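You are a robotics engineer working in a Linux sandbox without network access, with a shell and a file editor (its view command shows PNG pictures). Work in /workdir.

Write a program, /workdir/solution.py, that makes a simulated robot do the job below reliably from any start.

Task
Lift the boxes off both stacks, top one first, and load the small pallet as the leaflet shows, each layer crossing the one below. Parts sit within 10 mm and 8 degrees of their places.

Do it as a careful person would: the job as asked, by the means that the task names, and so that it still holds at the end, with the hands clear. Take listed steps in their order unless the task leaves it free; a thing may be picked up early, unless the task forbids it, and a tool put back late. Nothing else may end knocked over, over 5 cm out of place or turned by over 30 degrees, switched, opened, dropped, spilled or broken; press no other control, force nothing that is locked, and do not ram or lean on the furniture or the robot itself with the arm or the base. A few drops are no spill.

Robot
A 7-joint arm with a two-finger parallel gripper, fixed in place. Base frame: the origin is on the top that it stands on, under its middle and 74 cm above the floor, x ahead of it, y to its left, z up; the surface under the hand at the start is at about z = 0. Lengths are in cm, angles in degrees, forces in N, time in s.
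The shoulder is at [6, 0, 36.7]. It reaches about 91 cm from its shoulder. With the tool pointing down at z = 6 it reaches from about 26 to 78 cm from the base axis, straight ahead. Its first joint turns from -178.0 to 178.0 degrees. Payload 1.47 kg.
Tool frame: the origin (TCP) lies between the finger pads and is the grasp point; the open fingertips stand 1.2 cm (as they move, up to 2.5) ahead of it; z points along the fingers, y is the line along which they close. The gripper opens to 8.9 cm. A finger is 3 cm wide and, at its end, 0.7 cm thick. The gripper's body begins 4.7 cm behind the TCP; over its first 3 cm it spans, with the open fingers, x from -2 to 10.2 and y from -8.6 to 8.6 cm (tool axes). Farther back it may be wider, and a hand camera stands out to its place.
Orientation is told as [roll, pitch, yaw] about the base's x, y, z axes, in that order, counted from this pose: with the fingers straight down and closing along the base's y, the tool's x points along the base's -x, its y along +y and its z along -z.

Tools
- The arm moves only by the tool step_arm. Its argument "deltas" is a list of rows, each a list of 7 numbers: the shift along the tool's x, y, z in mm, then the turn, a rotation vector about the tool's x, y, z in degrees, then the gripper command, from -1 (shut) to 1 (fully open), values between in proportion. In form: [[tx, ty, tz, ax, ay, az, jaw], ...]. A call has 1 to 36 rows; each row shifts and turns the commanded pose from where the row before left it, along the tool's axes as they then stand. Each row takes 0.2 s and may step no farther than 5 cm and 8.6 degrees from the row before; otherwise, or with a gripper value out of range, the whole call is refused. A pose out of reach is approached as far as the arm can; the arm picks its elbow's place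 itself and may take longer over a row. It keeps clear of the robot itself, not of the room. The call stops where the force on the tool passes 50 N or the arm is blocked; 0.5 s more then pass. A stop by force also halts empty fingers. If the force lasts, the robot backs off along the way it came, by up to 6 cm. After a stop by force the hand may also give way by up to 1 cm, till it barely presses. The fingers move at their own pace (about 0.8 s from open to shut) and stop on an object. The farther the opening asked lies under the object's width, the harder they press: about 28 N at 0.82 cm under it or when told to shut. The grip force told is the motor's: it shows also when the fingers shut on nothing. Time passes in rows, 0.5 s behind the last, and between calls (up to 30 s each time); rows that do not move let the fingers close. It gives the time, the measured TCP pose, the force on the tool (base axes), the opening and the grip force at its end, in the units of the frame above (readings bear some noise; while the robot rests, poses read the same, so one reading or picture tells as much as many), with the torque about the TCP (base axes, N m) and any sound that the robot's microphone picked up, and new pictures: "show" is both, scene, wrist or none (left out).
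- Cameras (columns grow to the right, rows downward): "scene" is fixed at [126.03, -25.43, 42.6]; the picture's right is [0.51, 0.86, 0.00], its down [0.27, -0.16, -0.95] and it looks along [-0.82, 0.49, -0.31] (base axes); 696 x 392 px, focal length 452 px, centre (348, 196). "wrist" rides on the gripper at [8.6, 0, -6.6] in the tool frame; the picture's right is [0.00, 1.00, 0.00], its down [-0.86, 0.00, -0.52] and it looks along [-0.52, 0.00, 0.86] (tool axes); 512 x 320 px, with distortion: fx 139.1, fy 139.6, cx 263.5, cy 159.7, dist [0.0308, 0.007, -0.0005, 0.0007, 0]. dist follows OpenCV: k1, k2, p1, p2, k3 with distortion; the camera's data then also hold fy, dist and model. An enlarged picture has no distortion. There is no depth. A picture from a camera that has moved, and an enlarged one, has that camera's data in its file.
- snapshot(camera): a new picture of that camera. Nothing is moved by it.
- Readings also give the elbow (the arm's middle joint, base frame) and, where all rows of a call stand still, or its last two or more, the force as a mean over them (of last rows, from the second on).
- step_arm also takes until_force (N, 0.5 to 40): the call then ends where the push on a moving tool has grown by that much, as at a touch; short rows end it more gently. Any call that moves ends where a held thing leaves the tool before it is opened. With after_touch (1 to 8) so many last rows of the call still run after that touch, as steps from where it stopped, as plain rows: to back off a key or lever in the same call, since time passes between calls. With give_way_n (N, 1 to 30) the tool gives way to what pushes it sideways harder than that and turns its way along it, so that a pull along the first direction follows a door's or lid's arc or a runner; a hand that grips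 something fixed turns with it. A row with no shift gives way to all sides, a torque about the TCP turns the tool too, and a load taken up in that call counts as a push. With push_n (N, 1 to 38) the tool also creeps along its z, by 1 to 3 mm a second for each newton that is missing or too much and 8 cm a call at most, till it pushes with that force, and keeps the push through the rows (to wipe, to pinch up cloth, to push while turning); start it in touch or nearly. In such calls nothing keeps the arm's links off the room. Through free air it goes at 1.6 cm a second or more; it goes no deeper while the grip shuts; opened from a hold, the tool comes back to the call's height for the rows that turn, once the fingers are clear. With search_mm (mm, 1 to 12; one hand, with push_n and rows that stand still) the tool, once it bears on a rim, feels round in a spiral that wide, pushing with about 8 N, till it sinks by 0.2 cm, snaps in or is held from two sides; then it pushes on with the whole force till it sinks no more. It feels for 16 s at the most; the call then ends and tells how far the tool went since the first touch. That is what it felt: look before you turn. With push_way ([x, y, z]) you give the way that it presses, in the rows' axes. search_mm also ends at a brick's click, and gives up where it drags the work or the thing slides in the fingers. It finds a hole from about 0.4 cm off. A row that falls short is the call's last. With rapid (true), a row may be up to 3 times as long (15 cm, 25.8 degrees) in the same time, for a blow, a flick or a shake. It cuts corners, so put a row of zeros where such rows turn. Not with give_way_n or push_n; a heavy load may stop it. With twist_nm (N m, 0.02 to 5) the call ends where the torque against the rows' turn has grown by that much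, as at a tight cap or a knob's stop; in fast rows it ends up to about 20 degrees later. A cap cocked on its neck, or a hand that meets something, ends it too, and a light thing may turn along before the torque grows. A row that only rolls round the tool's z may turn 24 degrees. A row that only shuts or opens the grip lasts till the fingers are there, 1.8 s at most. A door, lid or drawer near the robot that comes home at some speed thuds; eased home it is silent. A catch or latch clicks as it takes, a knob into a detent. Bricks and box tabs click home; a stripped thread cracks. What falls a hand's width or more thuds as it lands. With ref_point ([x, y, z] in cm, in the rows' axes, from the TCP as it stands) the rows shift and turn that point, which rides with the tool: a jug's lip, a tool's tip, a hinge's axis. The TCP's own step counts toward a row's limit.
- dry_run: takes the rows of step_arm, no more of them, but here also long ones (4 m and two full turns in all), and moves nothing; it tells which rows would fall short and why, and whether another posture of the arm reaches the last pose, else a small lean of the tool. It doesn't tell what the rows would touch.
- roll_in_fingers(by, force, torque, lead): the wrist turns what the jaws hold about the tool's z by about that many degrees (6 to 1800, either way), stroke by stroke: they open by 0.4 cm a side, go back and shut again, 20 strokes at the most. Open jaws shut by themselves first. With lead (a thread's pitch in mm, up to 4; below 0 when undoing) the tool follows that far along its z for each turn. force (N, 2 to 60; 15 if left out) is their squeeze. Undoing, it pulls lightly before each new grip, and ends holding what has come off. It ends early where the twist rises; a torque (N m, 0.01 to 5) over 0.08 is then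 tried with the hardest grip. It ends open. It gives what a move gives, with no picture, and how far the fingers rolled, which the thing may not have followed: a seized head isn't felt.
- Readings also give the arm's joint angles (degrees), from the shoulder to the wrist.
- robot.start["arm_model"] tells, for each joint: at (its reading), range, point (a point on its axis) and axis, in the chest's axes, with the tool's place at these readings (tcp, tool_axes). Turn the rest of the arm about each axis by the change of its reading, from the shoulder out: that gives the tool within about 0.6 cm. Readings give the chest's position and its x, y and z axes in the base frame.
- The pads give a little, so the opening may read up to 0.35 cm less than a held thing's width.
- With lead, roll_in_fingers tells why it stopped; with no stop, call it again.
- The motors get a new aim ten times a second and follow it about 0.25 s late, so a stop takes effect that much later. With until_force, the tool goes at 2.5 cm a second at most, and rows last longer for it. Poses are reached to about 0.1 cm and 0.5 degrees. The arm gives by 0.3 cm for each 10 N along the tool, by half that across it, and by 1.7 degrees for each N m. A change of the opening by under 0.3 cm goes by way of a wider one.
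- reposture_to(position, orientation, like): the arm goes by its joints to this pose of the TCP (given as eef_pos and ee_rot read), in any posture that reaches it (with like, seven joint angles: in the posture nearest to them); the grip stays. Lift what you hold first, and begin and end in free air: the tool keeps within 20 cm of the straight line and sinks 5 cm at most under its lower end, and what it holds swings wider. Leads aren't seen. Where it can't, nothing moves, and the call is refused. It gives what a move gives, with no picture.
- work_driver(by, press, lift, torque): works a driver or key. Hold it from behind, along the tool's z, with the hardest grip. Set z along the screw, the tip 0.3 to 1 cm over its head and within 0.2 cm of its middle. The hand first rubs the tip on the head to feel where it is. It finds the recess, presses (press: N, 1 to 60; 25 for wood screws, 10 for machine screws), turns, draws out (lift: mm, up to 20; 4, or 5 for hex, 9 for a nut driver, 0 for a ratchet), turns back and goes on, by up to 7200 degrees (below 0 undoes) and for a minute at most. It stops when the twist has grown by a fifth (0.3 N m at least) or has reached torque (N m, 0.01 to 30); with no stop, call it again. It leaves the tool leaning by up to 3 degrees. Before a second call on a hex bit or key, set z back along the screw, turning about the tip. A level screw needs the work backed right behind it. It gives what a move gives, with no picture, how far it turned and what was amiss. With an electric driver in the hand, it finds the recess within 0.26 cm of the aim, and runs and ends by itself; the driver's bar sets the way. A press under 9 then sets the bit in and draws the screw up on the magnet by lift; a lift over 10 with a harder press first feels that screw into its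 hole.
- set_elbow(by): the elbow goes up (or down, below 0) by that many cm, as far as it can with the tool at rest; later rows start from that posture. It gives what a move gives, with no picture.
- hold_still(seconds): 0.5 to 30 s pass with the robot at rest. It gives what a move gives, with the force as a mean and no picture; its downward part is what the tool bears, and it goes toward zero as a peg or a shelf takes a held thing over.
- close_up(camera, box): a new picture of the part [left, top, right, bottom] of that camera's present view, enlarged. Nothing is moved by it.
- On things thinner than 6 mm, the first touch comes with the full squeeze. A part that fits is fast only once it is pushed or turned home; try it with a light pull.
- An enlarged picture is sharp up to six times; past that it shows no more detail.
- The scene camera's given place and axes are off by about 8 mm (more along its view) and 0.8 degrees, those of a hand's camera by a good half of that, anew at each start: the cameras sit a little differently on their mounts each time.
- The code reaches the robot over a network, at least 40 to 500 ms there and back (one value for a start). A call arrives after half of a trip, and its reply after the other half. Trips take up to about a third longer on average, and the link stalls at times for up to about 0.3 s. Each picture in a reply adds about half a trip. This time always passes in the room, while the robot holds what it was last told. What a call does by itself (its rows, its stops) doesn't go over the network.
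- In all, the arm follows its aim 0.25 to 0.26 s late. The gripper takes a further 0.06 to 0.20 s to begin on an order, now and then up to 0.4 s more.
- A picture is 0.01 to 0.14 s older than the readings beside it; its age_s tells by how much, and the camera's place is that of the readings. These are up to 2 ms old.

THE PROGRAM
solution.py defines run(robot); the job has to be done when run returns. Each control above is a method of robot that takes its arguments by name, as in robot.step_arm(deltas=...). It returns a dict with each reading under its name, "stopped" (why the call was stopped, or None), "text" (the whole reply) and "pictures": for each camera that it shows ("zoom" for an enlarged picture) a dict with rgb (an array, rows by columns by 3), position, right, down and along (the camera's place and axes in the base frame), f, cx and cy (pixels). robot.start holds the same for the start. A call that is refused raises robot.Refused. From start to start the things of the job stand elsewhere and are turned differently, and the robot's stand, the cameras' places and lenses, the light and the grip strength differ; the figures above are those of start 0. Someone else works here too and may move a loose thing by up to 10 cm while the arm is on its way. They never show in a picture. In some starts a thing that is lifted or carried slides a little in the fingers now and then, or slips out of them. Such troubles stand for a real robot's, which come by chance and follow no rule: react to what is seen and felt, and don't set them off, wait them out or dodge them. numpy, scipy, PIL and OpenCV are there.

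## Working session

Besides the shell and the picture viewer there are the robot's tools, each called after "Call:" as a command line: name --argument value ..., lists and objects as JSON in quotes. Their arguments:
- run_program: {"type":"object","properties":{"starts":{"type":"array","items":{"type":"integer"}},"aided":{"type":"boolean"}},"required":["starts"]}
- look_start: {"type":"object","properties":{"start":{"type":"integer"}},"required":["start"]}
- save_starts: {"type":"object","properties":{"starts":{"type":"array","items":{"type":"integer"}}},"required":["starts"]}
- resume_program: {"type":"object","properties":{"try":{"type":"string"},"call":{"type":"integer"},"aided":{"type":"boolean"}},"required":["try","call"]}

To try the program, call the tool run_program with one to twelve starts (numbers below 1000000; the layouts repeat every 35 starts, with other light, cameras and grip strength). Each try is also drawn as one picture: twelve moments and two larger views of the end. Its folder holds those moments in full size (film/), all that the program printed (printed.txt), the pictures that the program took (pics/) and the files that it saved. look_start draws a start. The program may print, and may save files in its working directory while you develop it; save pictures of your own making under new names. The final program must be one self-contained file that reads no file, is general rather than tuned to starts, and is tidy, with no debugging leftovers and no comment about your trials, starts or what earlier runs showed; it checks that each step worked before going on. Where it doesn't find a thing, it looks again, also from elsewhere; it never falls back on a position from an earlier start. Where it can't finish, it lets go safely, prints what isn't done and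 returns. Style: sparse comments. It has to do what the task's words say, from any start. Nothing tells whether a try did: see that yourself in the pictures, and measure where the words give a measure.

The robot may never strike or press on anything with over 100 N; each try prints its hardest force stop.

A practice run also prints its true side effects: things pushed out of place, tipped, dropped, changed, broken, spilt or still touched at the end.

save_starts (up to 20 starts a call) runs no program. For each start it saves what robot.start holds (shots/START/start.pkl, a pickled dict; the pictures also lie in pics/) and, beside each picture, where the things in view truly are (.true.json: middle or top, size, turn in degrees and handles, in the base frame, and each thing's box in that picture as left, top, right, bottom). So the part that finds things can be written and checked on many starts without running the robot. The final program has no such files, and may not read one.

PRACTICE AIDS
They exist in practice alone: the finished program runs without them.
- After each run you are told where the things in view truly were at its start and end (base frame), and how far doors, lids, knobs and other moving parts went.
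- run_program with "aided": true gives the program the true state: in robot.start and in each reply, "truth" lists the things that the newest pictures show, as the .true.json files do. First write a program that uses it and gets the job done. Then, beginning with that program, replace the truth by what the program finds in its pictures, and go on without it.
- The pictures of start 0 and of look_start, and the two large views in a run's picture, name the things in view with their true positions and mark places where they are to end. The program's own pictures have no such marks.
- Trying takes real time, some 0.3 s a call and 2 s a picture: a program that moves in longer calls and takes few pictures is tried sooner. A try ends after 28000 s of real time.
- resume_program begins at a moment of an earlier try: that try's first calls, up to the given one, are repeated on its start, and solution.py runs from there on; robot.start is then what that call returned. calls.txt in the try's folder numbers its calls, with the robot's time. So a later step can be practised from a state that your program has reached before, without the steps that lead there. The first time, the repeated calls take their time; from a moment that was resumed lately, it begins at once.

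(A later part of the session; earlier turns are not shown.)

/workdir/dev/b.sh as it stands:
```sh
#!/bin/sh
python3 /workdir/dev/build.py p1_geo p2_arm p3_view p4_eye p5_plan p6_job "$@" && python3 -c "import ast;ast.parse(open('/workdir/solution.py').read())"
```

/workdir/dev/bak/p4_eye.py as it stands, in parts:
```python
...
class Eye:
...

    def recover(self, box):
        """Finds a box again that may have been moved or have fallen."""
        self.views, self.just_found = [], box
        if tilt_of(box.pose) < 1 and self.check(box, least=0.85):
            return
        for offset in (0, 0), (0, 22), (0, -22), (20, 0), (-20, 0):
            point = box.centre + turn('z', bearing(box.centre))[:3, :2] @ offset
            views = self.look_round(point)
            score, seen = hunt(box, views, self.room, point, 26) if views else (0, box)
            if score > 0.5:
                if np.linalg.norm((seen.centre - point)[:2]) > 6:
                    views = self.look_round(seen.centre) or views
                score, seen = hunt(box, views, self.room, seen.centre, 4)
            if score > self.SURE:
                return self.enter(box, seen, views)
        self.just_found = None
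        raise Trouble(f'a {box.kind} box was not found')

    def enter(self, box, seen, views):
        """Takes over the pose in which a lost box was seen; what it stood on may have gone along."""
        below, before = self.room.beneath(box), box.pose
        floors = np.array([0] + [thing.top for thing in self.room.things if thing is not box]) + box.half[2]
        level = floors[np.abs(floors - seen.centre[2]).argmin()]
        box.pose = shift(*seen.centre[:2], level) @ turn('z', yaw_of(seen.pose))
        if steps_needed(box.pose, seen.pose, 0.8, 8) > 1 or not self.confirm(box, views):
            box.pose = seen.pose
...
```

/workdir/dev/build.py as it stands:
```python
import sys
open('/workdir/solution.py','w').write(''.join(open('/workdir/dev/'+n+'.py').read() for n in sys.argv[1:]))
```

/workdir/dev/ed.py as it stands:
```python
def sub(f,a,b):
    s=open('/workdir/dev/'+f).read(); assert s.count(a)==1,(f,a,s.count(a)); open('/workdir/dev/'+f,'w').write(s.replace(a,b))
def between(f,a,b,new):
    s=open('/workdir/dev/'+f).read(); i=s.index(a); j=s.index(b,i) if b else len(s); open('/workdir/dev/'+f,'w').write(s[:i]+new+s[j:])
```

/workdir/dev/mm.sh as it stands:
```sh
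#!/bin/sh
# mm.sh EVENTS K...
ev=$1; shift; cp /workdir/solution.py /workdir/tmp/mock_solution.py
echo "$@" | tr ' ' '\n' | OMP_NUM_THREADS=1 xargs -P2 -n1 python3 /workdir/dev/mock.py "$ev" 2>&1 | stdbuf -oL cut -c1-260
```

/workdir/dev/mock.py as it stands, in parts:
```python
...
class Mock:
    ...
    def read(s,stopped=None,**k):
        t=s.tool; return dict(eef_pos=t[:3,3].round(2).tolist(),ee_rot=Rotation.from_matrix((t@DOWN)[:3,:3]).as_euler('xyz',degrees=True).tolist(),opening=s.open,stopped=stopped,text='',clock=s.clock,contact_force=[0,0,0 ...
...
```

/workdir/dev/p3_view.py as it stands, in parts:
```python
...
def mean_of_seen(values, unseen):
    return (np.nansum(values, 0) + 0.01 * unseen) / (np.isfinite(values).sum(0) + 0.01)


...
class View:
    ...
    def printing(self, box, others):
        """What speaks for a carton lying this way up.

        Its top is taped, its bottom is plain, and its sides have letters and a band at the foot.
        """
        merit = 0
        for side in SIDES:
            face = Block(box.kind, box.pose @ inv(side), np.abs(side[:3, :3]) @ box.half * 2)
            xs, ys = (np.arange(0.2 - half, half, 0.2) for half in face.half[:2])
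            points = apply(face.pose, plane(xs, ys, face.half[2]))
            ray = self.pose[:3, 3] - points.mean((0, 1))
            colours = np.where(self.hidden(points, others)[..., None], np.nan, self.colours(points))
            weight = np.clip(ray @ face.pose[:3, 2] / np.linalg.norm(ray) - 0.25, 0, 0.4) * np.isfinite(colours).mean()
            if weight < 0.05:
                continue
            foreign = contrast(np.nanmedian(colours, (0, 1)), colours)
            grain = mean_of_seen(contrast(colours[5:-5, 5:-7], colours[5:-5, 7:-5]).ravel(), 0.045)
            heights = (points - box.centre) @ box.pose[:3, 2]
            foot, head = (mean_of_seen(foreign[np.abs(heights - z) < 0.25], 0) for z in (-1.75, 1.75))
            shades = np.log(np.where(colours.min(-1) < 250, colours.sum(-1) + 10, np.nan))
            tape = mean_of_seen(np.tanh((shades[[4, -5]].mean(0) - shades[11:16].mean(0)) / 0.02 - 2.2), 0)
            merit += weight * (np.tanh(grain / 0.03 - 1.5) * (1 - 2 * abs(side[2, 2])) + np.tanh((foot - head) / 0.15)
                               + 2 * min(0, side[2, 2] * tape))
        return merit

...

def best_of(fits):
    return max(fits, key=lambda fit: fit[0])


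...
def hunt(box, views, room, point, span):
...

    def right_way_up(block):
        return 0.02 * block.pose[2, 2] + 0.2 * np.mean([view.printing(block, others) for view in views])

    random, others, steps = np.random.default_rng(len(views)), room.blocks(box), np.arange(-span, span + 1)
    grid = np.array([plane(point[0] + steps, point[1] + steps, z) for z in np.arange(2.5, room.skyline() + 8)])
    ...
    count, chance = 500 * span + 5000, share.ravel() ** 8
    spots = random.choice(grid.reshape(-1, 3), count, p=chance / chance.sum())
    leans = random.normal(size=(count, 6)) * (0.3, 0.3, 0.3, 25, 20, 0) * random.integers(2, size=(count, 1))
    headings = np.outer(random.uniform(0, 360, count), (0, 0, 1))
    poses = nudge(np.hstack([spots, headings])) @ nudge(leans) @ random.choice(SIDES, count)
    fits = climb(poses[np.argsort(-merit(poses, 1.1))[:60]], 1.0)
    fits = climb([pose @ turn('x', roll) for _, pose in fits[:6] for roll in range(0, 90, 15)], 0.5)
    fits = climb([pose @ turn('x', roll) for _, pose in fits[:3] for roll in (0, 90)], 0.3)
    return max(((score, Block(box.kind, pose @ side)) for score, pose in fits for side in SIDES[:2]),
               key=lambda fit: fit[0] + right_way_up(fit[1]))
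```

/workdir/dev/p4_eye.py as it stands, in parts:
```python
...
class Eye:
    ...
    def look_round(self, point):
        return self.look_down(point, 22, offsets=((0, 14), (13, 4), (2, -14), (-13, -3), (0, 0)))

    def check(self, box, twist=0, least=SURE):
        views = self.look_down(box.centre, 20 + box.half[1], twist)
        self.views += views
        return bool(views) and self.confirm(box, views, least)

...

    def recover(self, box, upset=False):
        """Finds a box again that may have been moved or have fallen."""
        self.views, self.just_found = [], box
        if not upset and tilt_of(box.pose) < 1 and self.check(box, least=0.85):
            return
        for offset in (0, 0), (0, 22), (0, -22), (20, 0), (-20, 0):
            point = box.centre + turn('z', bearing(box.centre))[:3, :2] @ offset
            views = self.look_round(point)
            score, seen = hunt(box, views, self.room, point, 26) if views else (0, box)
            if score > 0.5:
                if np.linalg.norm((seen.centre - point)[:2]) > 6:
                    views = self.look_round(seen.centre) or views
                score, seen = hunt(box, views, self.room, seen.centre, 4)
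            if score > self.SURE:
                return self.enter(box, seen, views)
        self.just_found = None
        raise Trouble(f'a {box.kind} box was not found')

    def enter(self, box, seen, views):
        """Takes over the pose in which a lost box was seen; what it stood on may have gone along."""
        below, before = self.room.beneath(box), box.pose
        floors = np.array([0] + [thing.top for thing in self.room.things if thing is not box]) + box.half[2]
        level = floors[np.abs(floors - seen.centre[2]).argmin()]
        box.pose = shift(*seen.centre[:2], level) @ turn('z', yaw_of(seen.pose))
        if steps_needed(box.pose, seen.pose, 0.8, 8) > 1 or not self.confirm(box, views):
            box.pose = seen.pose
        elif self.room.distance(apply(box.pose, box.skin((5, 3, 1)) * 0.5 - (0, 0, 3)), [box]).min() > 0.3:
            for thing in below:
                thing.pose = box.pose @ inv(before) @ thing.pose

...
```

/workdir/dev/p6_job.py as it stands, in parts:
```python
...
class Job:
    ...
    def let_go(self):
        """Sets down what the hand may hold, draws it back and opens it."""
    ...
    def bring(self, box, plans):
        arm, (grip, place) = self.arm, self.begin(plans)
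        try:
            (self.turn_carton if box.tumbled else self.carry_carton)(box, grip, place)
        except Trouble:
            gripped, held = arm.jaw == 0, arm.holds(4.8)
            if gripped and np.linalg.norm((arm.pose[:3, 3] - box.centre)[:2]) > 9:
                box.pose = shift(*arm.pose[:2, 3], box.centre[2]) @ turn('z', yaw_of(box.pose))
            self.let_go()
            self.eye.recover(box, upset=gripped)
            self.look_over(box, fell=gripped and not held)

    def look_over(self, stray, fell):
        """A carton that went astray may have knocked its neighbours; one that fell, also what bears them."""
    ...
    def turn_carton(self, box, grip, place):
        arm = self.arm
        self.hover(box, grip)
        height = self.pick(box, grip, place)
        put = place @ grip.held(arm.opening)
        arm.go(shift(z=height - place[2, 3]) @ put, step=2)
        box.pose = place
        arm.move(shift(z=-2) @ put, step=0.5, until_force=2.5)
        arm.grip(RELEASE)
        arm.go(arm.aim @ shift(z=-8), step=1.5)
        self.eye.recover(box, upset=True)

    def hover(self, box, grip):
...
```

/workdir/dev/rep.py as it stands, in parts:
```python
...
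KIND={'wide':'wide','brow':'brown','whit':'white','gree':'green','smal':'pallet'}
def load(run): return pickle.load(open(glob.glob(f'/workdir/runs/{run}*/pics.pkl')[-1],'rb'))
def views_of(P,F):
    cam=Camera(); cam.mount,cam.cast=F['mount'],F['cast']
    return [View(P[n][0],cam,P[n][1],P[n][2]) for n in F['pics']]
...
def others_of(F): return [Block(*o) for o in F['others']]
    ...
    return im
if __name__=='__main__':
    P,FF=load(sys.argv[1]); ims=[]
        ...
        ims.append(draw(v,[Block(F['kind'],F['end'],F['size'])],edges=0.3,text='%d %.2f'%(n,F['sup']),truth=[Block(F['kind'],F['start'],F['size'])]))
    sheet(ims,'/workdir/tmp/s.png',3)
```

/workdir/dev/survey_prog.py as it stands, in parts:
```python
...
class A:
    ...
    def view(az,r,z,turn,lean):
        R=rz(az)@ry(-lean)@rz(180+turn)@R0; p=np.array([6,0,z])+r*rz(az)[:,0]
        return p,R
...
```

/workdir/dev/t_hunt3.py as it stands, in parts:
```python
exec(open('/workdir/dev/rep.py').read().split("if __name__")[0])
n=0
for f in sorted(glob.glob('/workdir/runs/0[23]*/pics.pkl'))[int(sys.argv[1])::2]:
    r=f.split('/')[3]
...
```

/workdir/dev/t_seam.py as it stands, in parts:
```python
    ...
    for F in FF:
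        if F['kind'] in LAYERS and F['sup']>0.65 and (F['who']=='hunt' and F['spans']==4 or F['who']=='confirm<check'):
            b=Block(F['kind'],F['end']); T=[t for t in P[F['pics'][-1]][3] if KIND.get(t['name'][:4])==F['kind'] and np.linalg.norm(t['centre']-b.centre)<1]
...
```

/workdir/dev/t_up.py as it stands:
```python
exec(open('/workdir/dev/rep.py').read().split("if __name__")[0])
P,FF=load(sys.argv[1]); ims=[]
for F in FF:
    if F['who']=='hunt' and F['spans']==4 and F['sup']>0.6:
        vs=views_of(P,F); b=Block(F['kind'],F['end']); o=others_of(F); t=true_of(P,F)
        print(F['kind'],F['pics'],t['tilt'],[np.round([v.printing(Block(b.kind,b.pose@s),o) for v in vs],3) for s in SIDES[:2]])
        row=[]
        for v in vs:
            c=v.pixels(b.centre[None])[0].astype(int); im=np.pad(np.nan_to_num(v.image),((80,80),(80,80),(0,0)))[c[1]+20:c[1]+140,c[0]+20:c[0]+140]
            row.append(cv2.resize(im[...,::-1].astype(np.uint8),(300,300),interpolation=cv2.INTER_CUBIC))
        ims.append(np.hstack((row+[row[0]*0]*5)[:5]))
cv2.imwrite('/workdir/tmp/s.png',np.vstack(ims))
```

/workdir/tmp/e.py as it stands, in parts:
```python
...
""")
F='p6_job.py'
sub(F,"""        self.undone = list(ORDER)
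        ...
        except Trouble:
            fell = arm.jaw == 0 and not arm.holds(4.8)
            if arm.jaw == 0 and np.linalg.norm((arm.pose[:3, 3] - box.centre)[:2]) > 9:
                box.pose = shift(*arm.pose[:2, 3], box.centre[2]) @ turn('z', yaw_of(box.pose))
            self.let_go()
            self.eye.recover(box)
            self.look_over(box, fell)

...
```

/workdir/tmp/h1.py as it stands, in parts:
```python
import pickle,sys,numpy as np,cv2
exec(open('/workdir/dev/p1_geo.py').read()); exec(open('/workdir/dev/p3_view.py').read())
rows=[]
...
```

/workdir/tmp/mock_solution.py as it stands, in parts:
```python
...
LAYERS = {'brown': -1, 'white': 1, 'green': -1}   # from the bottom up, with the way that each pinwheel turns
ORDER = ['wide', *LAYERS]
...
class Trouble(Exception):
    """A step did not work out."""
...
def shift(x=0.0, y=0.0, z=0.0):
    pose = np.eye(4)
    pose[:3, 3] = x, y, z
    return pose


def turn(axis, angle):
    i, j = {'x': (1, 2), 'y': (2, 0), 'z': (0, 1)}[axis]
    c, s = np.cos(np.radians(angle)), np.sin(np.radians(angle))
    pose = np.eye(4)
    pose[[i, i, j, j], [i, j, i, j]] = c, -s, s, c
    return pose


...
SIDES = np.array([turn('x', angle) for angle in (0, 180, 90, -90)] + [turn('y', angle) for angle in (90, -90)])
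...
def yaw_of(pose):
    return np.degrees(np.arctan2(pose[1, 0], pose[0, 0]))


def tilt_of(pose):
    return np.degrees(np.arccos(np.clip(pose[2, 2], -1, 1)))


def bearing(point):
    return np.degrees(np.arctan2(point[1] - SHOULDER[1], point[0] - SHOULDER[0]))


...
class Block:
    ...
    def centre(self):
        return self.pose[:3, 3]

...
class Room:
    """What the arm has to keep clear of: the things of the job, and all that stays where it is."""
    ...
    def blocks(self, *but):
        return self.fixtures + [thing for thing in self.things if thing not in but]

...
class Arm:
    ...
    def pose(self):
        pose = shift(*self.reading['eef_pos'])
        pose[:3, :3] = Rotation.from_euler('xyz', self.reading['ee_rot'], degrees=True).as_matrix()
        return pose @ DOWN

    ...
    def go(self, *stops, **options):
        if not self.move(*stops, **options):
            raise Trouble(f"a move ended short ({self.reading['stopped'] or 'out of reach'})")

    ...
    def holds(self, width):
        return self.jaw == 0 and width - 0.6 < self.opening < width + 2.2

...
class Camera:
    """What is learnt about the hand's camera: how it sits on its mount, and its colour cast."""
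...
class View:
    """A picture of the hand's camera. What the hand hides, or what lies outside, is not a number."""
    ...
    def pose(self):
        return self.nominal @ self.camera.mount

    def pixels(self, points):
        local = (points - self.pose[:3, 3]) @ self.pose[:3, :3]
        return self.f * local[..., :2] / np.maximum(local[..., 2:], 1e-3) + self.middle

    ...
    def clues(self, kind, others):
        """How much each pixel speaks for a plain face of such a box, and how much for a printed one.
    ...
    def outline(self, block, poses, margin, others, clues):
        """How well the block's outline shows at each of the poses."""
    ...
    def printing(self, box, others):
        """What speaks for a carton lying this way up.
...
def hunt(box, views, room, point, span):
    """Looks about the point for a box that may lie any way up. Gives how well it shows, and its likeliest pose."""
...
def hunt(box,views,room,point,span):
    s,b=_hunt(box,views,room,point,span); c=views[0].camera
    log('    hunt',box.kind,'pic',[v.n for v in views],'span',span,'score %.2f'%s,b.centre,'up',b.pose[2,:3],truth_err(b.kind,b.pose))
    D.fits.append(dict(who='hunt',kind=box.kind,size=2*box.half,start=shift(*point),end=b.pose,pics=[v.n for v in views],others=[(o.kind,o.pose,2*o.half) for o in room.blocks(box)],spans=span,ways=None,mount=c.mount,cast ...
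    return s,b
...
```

```bash
cd /workdir; cat > dev/t_pool.py <<'E'
exec(open('/workdir/dev/rep.py').read().split("if __name__")[0])
f,lo,hi=sys.argv[1],int(sys.argv[2]),int(sys.argv[3])
P,FF=pickle.load(open(f+'/pics.pkl','rb'))
H=[F for F in FF if F['who']=='hunt' and lo<=F['pics'][0]<=hi]; F=dict(max(H,key=lambda F:F['sup']))
T=[t for k in F['pics'] for t in P[k][3] if KIND.get(t['name'][:4])==F['kind']]; t=max((t for t in T if np.linalg.norm(t['centre']-F['end'][:3,3])<9),key=lambda t:t['tilt'])
room=Room(); o=others_of(F); room.things=[b for b in o if b.kind in ORDER+['pallet']]; room.fixtures=[b for b in o if b not in room.things]
for name,pics in(('all',sorted({n for G in H for n in G['pics']})),('first26',sorted({n for G in H if G['spans']==26 for n in G['pics']}))):
    F['pics']=pics; vs=views_of(P,F)
    for span in(4,8):
        t0=time.time(); s,b=hunt(Block(F['kind'],F['start']),vs,room,F['end'][:3,3],span)
        print(name,len(vs),span,'%.2f err %.2f tilt %.0f true %s  %.0fs'%(s,np.linalg.norm(b.centre-t['centre']),tilt_of(b.pose),t['tilt'],time.time()-t0),b.pose[2,:3],flush=True)
E
export OMP_NUM_THREADS=1; python3 dev/t_pool.py runs/033_start352 64 102 > tmp/a.txt & python3 dev/t_pool.py tmp/m13 28 66; wait; cat tmp/a.txt; cat > dev/t_show.py <<'E'
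exec(open('/workdir/dev/rep.py').read().split("if __name__")[0])
P,FF=pickle.load(open(sys.argv[1]+'/pics.pkl','rb')); c3=np.array(eval(sys.argv[2]),float); row=[]
for n in map(int,sys.argv[3:]):
    v=View(P[n][0],Camera(),P[n][1],P[n][2]); c=v.pixels(c3[None])[0].astype(int); im=np.pad(P[n][0]['rgb'],((200,200),(200,200),(0,0)))[c[1]+130:c[1]+270,c[0]+130:c[0]+270]
    im=cv2.resize(im[...,::-1].astype(np.uint8),(280,280),interpolation=cv2.INTER_CUBIC); cv2.putText(im,str(n),(4,22),0,0.7,(0,255,255),2); row.append(im)
while len(row)%5: row.append(row[0]*0)
cv2.imwrite('/workdir/tmp/s.png',np.vstack([np.hstack(row[i:i+5]) for i in range(0,len(row),5)]))
E
python3 dev/t_show.py runs/033_start352 "(31.3,-6.6,12.4)" 64 65 66 67 68 82 83 84 85 86
```

```text
all 39 4 0.55 err 0.05 tilt 180 true 180  72s [-0.  0. -1.]
all 39 8 0.55 err 0.05 tilt 180 true 180  70s [-0.  0. -1.]
first26 24 4 0.56 err 0.05 tilt 180 true 180  37s [-0. -0. -1.]
first26 24 8 0.56 err 0.07 tilt 180 true 180  37s [-0.  0. -1.]
all 39 4 0.44 err 2.75 tilt 61 true 90  73s [-0.86 -0.17  0.49]
all 39 8 0.41 err 3.22 tilt 76 true 90  71s [-0.83 -0.5   0.24]
first26 23 4 0.44 err 1.36 tilt 90 true 90  37s [0. 1. 0.]
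first26 23 8 0.44 err 0.86 tilt 90 true 90  36s [ 0. -1.  0.]
```

View /workdir/tmp/s.png

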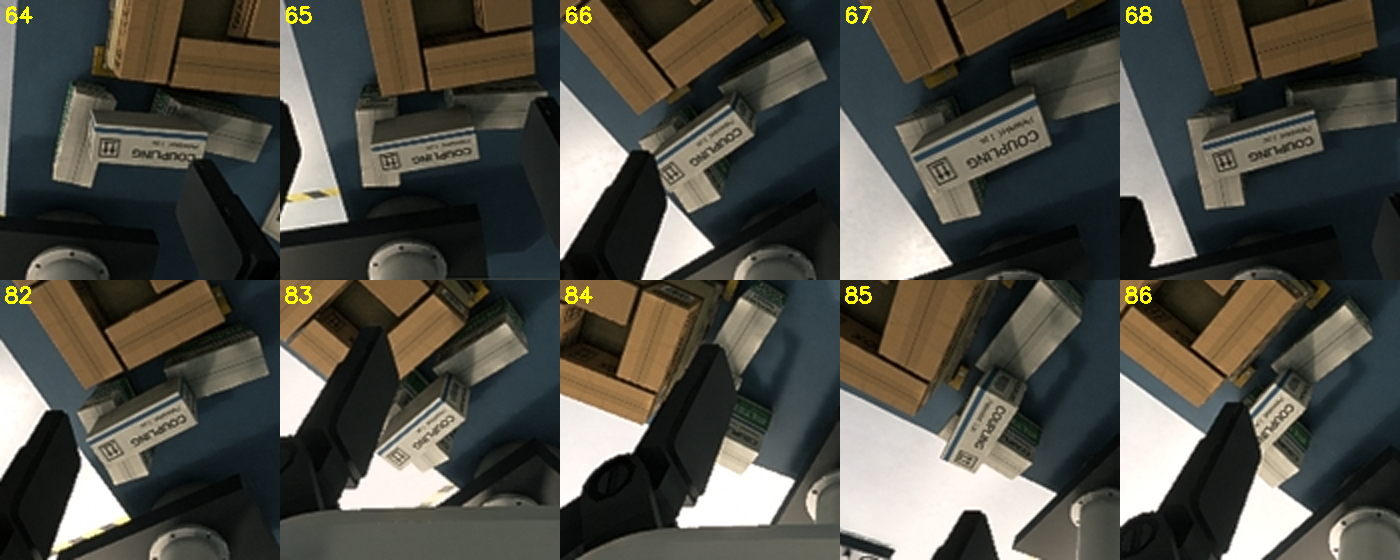

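```bash
cd /workdir; cat > dev/t_pool2.py <<'E'
exec(open('/workdir/dev/rep.py').read().split("if __name__")[0])
f,lo,hi=sys.argv[1],int(sys.argv[2]),int(sys.argv[3])
P,FF=pickle.load(open(f+'/pics.pkl','rb'))
H=[F for F in FF if F['who']=='hunt' and lo<=F['pics'][0]<=hi]; F=dict(max(H,key=lambda F:F['sup']))
T=[t for k in F['pics'] for t in P[k][3] if KIND.get(t['name'][:4])==F['kind']]; t=max((t for t in T if np.linalg.norm(t['centre']-F['end'][:3,3])<9),key=lambda t:t['tilt'])
o=others_of(F); F['pics']=sorted({n for G in H for n in G['pics']}); vs=views_of(P,F); box=Block(F['kind'],np.eye(4)); poses=np.array([G['end'] for G in H])
cl=[v.clues(box.kind,o) for v in vs]
for m in(0.3,0.5):
    print(m,np.mean([v.outline(box,poses,m,o,c) for v,c in zip(vs,cl)],0))
print('print',np.array([np.mean([v.printing(Block(box.kind,p),o) for v in vs]) for p in poses]))
print('err',np.linalg.norm(poses[:,:3,3]-t['centre'],axis=1),[round(tilt_of(p)) for p in poses])
E
export OMP_NUM_THREADS=1; python3 dev/t_pool2.py runs/033_start352 64 102;python3 dev/t_pool2.py tmp/m13 28 66
```

```text
0.3 [0.43 0.42 0.46 0.46 0.44 0.46 0.23 0.45 0.48]
0.5 [0.43 0.46 0.47 0.5  0.44 0.51 0.27 0.45 0.5 ]
print [ 0.61  0.61  0.29  0.56  0.74  0.53 -0.5   0.66  0.49]
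err [ 5.77  2.58  3.41  1.13  0.45  2.42 14.33  0.2   3.86] [70, 58, 58, 60, 90, 63, 1, 91, 60]
0.3 [0.55 0.55 0.27 0.53 0.54 0.29 0.54 0.52]
0.5 [0.55 0.56 0.3  0.54 0.56 0.34 0.56 0.56]
print [ 0.36  0.35 -0.08  0.35  0.31 -0.18  0.37  0.32]
err [0.07 0.25 5.66 0.29 0.44 2.95 0.29 0.63] [180, 174, 90, 180, 163, 53, 178, 163]
```

```bash
cd /workdir/dev; python3 - <<'E'
from ed import *
sub('p3_view.py','''        merit = 0
        for side in SIDES:
            face''','''        merit = 0
        for side in SIDES if box.kind in LAYERS else ():
            face''')
sub('p3_view.py','''def best_of(fits):''','''def way_up(block, views, others):
    return 0.02 * block.pose[2, 2] + 0.2 * np.mean([view.printing(block, others) for view in views])


def best_of(fits):''')
sub('p3_view.py','''    def right_way_up(block):
        return 0.02 * block.pose[2, 2] + 0.2 * np.mean([view.printing(block, others) for view in views])

''','')
sub('p3_view.py','''    return max(((score, Block(box.kind, pose @ side)) for score, pose in fits for side in SIDES[:2]),
               key=lambda fit: fit[0] + right_way_up(fit[1]))''','''    fits = [(score, Block(box.kind, pose @ side)) for score, pose in fits for side in SIDES[:2]]
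    return best_of((score + way_up(block, views, others), block) for score, block in fits)''')
between('p4_eye.py','    def recover(','    def enter(','''    def recover(self, box):
        """Finds a box again that may have been moved or have fallen. Among its own kind it shows less well."""
        self.views, self.just_found, doubtful = [], box, []
        if tilt_of(box.pose) < 1 and self.check(box, least=0.85):
            if way_up(box, self.views, self.room.blocks(box)) >= 0.02:
                return
        for offset in (0, 0), (0, 22), (0, -22), (20, 0), (-20, 0):
            point = box.centre + turn('z', bearing(box.centre))[:3, :2] @ offset
            views = self.look_round(point)
            score, seen = hunt(box, views, self.room, point, 26) if views else (0, box)
            doubtful.append((score, seen, views))
            if score > 0.55:
                if np.linalg.norm((seen.centre - point)[:2]) > 6:
                    views = self.look_round(seen.centre) or views
                score, seen = hunt(box, views, self.room, seen.centre, 4)
                if score > 0.7:
                    return self.enter(box, seen, views)
                doubtful.append((score, seen, views))
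        score, seen, views = best_of(doubtful)
        if score < self.SURE:
            self.just_found = None
            raise Trouble(f'a {box.kind} box was not found')
        self.enter(box, seen, views)

''')
sub('p6_job.py','''        arm.go(arm.aim @ shift(z=-8), step=1.5)
        self.eye.recover(box, upset=True)
''','''        arm.go(arm.aim @ shift(z=-8), step=1.5)
        self.eye.recover(box)
''')
sub('p6_job.py','''            gripped, held = arm.jaw == 0, arm.holds(4.8)
            if gripped and np.linalg.norm((arm.pose[:3, 3] - box.centre)[:2]) > 9:
                box.pose = shift(*arm.pose[:2, 3], box.centre[2]) @ turn('z', yaw_of(box.pose))
            self.let_go()
            self.eye.recover(box, upset=gripped)
            self.look_over(box, fell=gripped and not held)''','''            fell = arm.jaw == 0 and not arm.holds(4.8)
            if arm.jaw == 0 and np.linalg.norm((arm.pose[:3, 3] - box.centre)[:2]) > 9:
                box.pose = shift(*arm.pose[:2, 3], box.centre[2]) @ turn('z', yaw_of(box.pose))
            self.let_go()
            self.eye.recover(box)
            self.look_over(box, fell)''')
E
cat > t_hunt4.py <<'E'
exec(open('/workdir/dev/rep.py').read().split("if __name__")[0])
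U=[];H=[]
for f in sorted(glob.glob('/workdir/runs/0[23]*/pics.pkl'))[int(sys.argv[1])::2]:
    r=f.split('/')[3]
    if int(r[:3])<23: continue
    P,FF=pickle.load(open(f,'rb'))
    for F in FF:
        if F['kind'] not in LAYERS or F['who'] not in('hunt','confirm<check'): continue
        T=[t for k in F['pics'] for t in P[k][3] if KIND.get(t['name'][:4])==F['kind']]
        if not T: continue
        t=min(T,key=lambda t:np.linalg.norm(t['centre']-F['end'][:3,3])); e=np.linalg.norm(t['centre']-F['end'][:3,3]); b=Block(F['kind'],F['end'])
        if F['who']=='hunt' and int(r[:3])>=28:
            w=max(way_up(Block(b.kind,b.pose@s),views_of(P,F),others_of(F)) for s in SIDES[:2]); H.append((F['sup']+w,w,e,F['spans'],t['tilt'],int(r.split('start')[1])))
        elif F['who']!='hunt' and F['sup']>0.8: U.append((way_up(b,views_of(P,F),others_of(F)),F['sup'],t['tilt'],list(LAYERS).index(b.kind)))
pickle.dump((U,H),open('/workdir/tmp/UH%s.pkl'%sys.argv[1],'wb'))
E
for i in 0 1; do OMP_NUM_THREADS=1 python3 t_hunt4.py $i & done; wait; python3 - <<'E'
import pickle,numpy as np
np.set_printoptions(precision=3,suppress=True,linewidth=200)
A=[pickle.load(open(f'/workdir/tmp/UH{i}.pkl','rb')) for i in(0,1)]; U=np.array(A[0][0]+A[1][0]); H=np.array(A[0][1]+A[1][1])
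print(len(U),np.median(U[:,0])); print(U[np.argsort(U[:,0])][:10]); print(U[U[:,2]>10])
print(len(H)); print(H[np.argsort(H[:,0])][:28]); print(H[(H[:,2]>1)&(H[:,0]>0.68)])
E
```

```text
233 0.08535844519501842
[[0.009 0.948 0.    1.   ]
 [0.077 0.959 0.    0.   ]
 [0.077 0.973 0.    0.   ]
 [0.078 0.921 0.    0.   ]
 [0.078 0.99  0.    0.   ]
 [0.078 0.919 0.    0.   ]
 [0.078 0.969 0.    0.   ]
 [0.078 0.847 0.    0.   ]
 [0.079 0.949 0.    0.   ]
 [0.079 0.982 0.    0.   ]]
[]
228
[[  0.388  -0.002   9.947  26.      0.    352.   ]
 [  0.524   0.048  20.785  26.     90.    250.   ]
 [  0.534   0.126   0.239  26.     90.    257.   ]
 [  0.535   0.12    0.292  26.     90.    257.   ]
 [  0.539   0.124   0.217   4.     90.    257.   ]
 [  0.54    0.125   0.105   4.     90.    257.   ]
 [  0.541   0.125   0.143   4.     90.    257.   ]
 [  0.544   0.134   0.217   4.     90.    257.   ]
 [  0.56    0.107  20.267  26.     90.    250.   ]
 [  0.562   0.107  20.322  26.     90.    250.   ]
 [  0.577   0.094   0.747  26.     90.    250.   ]
 [  0.587   0.099   0.416  26.     90.    257.   ]
 [  0.589   0.102   0.453  26.     90.    250.   ]
 [  0.589   0.137   0.142   4.     90.    257.   ]
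 [  0.595   0.104   0.485  26.     90.    250.   ]
 [  0.595   0.126   0.114  26.     90.    257.   ]
 [  0.597   0.138   0.267   4.     90.    257.   ]
 [  0.599   0.137   0.211   4.     90.    257.   ]
 [  0.599   0.138   0.209   4.     90.    257.   ]
 [  0.601   0.148   0.105   4.     90.    250.   ]
 [  0.603   0.15    0.064   4.     90.    250.   ]
 [  0.604   0.176   2.576   4.     90.    352.   ]
 [  0.605   0.151   0.077   4.     90.    250.   ]
 [  0.606   0.149   0.135   4.     90.    250.   ]
 [  0.606   0.152   0.044   4.     90.    250.   ]
 [  0.61    0.15    0.111   4.     90.    250.   ]
 [  0.61    0.148   0.257  26.     90.    257.   ]
 [  0.612   0.153   0.052   4.     90.    250.   ]]
[[  0.755   0.15    1.035  26.     90.    254.   ]
 [  0.755   0.151   1.081  26.     90.    254.   ]
 [  0.9     0.13    1.103   4.     51.    353.   ]
 [  0.857   0.151   1.425  26.     55.    353.   ]
 [  0.704   0.153   5.772  26.     90.    352.   ]]
```

```bash
cd /workdir/dev; sed -i 's/+ 2 \* min(0, side\[2, 2\] \* tape))/+ 3 * min(0, side[2, 2] * tape))/' p3_view.py; sed -i 's/self.room.blocks(box)) >= 0.02:/self.room.blocks(box)) > 0.01:/' p4_eye.py; cat > t_hunt5.py <<'E'
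exec(open('/workdir/dev/rep.py').read().split("if __name__")[0])
for f in sorted(glob.glob('/workdir/runs/0[23]*/pics.pkl')):
    r=f.split('/')[3]
    if int(r[:3])<23 or 'confirm<check white' not in open(f.replace('pics.pkl','log.txt')).read(): continue
    P,FF=pickle.load(open(f,'rb'))
    for F in FF:
        if F['kind']=='white' and F['who']=='confirm<check' and F['sup']>0.8:
            b=Block(F['kind'],F['end']); print(r,F['pics'],b.centre,[round(way_up(Block(b.kind,b.pose@s),views_of(P,F),others_of(F)),3) for s in SIDES[:2]])
E
OMP_NUM_THREADS=1 python3 t_hunt5.py
```

```text
023_start147 [55, 56] [ 20.64 -21.77   7.2 ] [np.float64(-0.03), np.float64(-0.051)]
023_start158 [45, 46] [ 15.79 -31.74   7.2 ] [np.float64(0.084), np.float64(-0.187)]
024_start167 [51, 52] [ 40.85 -35.18  15.3 ] [np.float64(0.08), np.float64(-0.197)]
027_start177 [48, 49] [ 54.86 -14.92  15.3 ] [np.float64(0.084), np.float64(-0.196)]
028_start241 [67, 68] [24.95 66.58  7.2 ] [np.float64(0.087), np.float64(-0.193)]
028_start262 [57, 58] [85.03 -2.94  7.2 ] [np.float64(0.087), np.float64(-0.193)]
033_start353 [105, 106] [-15.06 -35.05   2.4 ] [np.float64(0.089), np.float64(-0.187)]
```

```bash
cd /workdir; python3 dev/t_show.py runs/023_start147 "(20.6,-21.8,9.6)" 53 54 55 56 57
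```

```text
(no output)
```

View /workdir/tmp/s.png

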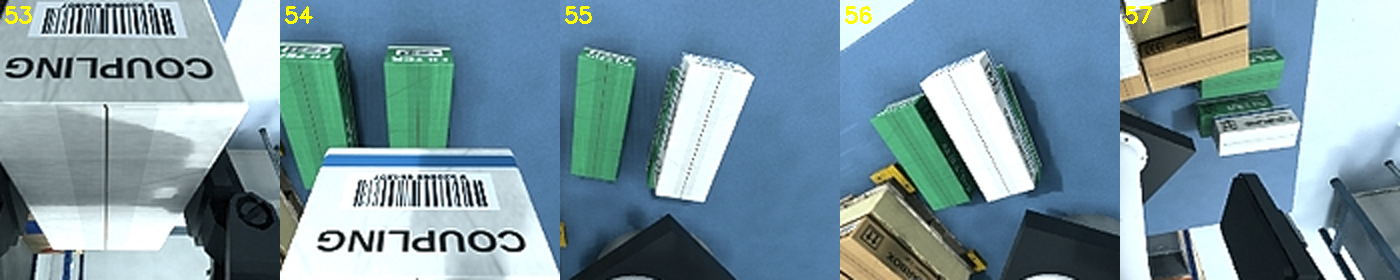

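```bash
cd /workdir/dev; sed -i 's/np.where(colours.min(-1) < 250, colours.sum(-1) + 10, np.nan)/np.where(colours.max(-1) < 240, colours.sum(-1) + 10, np.nan)/' p3_view.py; OMP_NUM_THREADS=1 python3 t_hunt5.py | head -3; cd ..; python3 dev/t_up.py 033_start352;  sh dev/b.sh x_dev x_round; cd dev; time ./mm.sh "{3:('slip',22,180),7:('slip',25,90)}" 3 13; grep -hE "turn_carton|hunt|ROUND|VERD|!!" ../tmp/m13/log.txt | cut -c1-150
```

```text
023_start147 [55, 56] [ 20.64 -21.77   7.2 ] [np.float64(-0.016), np.float64(0.048)]
023_start158 [45, 46] [ 15.79 -31.74   7.2 ] [np.float64(0.084), np.float64(-0.187)]
024_start167 [51, 52] [ 40.85 -35.18  15.3 ] [np.float64(0.08), np.float64(-0.197)]
brown [38, 39, 40, 41, 42] 180 [array([-0.26, -0.28, -0.39, -0.15, -0.35]), array([0.31, 0.32, 0.32, 0.26, 0.32])]
white [124, 125, 126, 127] 180 [array([-0.52, -0.83, -0.8 , -0.84]), array([0.49, 0.34, 0.53, 0.49])]
3 299s worst 0.25 troubles 2 push 1 ['slip brown at 133s -> [ 23. -32.  15.]', 'slip brown at 382s -> [ 22. -34.  16.]']
13 372s worst 0.20 troubles 2 push 0 ['slip brown at 119s -> [39. 12. 15.]', 'slip brown at 356s -> [30.  6.  3.]']
121 !! TROUBLE the carton is not in the hand |  [45.41, 23.54, 22.59] o 0.0 F [0, 0, 0] 
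141     hunt brown pic [30, 31, 32, 33, 34] span 26 score 0.63 [38.79 11.75 15.38] up [ 0.01 -0.   -1.  ] err 0.04 [-0.01  0.02  0.03] yaw 1.4 tilt 17
153     hunt brown pic [35, 36, 37, 38, 39] span 4 score 0.55 [38.58 11.58 15.84] up [-0.   -0.3  -0.96] err 0.56 [-0.22 -0.14  0.49] yaw 0.2 tilt 163
166     hunt brown pic [40, 41, 42, 43, 44] span 26 score 0.45 [37.31 15.4  19.41] up [ 1. -0.  0.] err 5.67 [-1.49  3.67  4.06] yaw -16.8 tilt 90/180
178     hunt brown pic [45, 46, 47, 48, 49] span 26 score 0.67 [38.55 11.82 15.31] up [-0.  0. -1.] err 0.27 [-0.25  0.09 -0.04] yaw -0.6 tilt 180/180
191     hunt brown pic [50, 51, 52, 53, 54] span 4 score 0.56 [38.53 11.56 15.75] up [ 0.01 -0.32 -0.95] err 0.51 [-0.27 -0.17  0.4 ] yaw 0.8 tilt 161
203     hunt brown pic [55, 56, 57, 58, 59] span 26 score 0.53 [37.02 10.82 17.39] up [0.15 0.75 0.64] err 2.86 [-1.78 -0.91  2.04] yaw -10.8 tilt 50/
213     hunt brown pic [60, 61, 62, 63] span 26 score 0.70 [38.76 11.52 15.54] up [-0.03  0.01 -1.  ] err 0.28 [-0.04 -0.21  0.19] yaw -0.8 tilt 178/1
226     hunt brown pic [64, 65, 66, 67, 68] span 4 score 0.55 [38.54 11.54 15.79] up [-0.   -0.29 -0.96] err 0.55 [-0.26 -0.19  0.44] yaw 0.5 tilt 163
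233 turn_carton 
280     hunt brown pic [71, 72, 73, 74, 75] span 26 score 1.01 [  8.03 -36.03   6.55] up [ 1.   -0.01  0.01] err 0.17 [-0.16 -0.04  0.05] yaw 49.3 til
280     hunt brown pic [71, 72, 73, 74, 75] span 4 score 1.01 [  8.02 -36.01   6.55] up [ 1.   -0.02  0.  ] err 0.18 [-0.18 -0.03  0.05] yaw 79.8 tilt
283 turn_carton 
344 ROUND 2 0.83
358 !! TROUBLE the carton is not in the hand |  [37.14, 21.29, 21.09] o 0.0 F [0, 0, 0] 
378     hunt brown pic [91, 92, 93, 94, 95] span 26 score 0.74 [29.72  5.95  2.93] up [-0.01 -1.    0.  ] err 0.27 [ 0.17 -0.17  0.13] yaw -0.3 tilt 9
388     hunt brown pic [96, 97, 98, 99] span 4 score 0.80 [29.65  5.99  3.1 ] up [-0.01  1.    0.  ] err 0.35 [ 0.11 -0.13  0.3 ] yaw -0.1 tilt 90/90
486 turn_carton 
534     hunt brown pic [116, 117, 118, 119, 120] span 26 score 0.99 [  8.02 -35.87   3.15] up [-0.05 -1.   -0.03] err 0.38 [-0.03  0.15  0.35] yaw -0.
534     hunt brown pic [116, 117, 118, 119, 120] span 4 score 1.02 [  8.05 -35.8    2.9 ] up [-0.01 -1.    0.01] err 0.24 [-0.    0.21  0.1 ] yaw -0.5
536 turn_carton 
567     hunt brown pic [121, 122, 123, 124, 125] span 26 score 1.02 [  7.77 -35.74   6.52] up [ 1.   -0.01  0.  ] err 0.30 [-0.12  0.27  0.02] yaw 86.
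567     hunt brown pic [121, 122, 123, 124, 125] span 4 score 1.02 [  7.87 -35.73   6.51] up [ 1.    0.01 -0.  ] err 0.27 [-0.03  0.27  0.01] yaw 64.3
570 turn_carton 
635 ROUND 4 0.52
862 VERDICT pallet [-0.  0.] w 0.04/0 | b 0.19/0 0.18/0 0.15/0 0.16/0 | w 0.20/0 0.19/0 0.17/0 0.17/0 | g 0.17/0 0.16/0 0.19/0 0.19/0
real	6m12.690s
user	10m58.991s
sys	0m6.306s
```

```bash
cd /workdir/dev; python3 - <<'E'
from ed import *
sub('p3_view.py','''tape = mean_of_seen(np.tanh((shades[[4, -5]].mean(0) - shades[11:16].mean(0)) / 0.02 - 2.2), 0)''','''tape = np.nan_to_num(np.tanh((shades[[4, -5]].mean(0) - shades[11:16].mean(0)) / 0.02 - 2.2)).mean()''')
E
OMP_NUM_THREADS=1 python3 t_hunt5.py | head -3; cd ..; python3 dev/t_up.py 033_start352;  sh dev/b.sh x_dev x_round; cd dev; ./mm.sh "{}" 4
```

```text
023_start147 [55, 56] [ 20.64 -21.77   7.2 ] [np.float64(0.087), np.float64(0.048)]
023_start158 [45, 46] [ 15.79 -31.74   7.2 ] [np.float64(0.084), np.float64(-0.185)]
024_start167 [51, 52] [ 40.85 -35.18  15.3 ] [np.float64(0.08), np.float64(-0.197)]
brown [38, 39, 40, 41, 42] 180 [array([-0.26, -0.28, -0.39, -0.04, -0.35]), array([0.31, 0.32, 0.32, 0.26, 0.32])]
white [124, 125, 126, 127] 180 [array([-0.52, -0.83, -0.8 , -0.84]), array([0.49, 0.34, 0.53, 0.49])]
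4 107s worst 0.21 troubles 0 push 1 []
```

```bash
cd /workdir; sh dev/b.sh x_dev x_round; grep -c "" solution.py; grep -n "tape" dev/p3_view.py; ls runs | tail -3
```

```text
1738
163:        Its top is taped, its bottom is plain, and its sides have letters and a band at the foot.
180:            tape = np.nan_to_num(np.tanh((shades[[4, -5]].mean(0) - shades[11:16].mean(0)) / 0.02 - 2.2)).mean()
182:                               + 3 * min(0, side[2, 2] * tape))
033_start351
033_start352
033_start353
```

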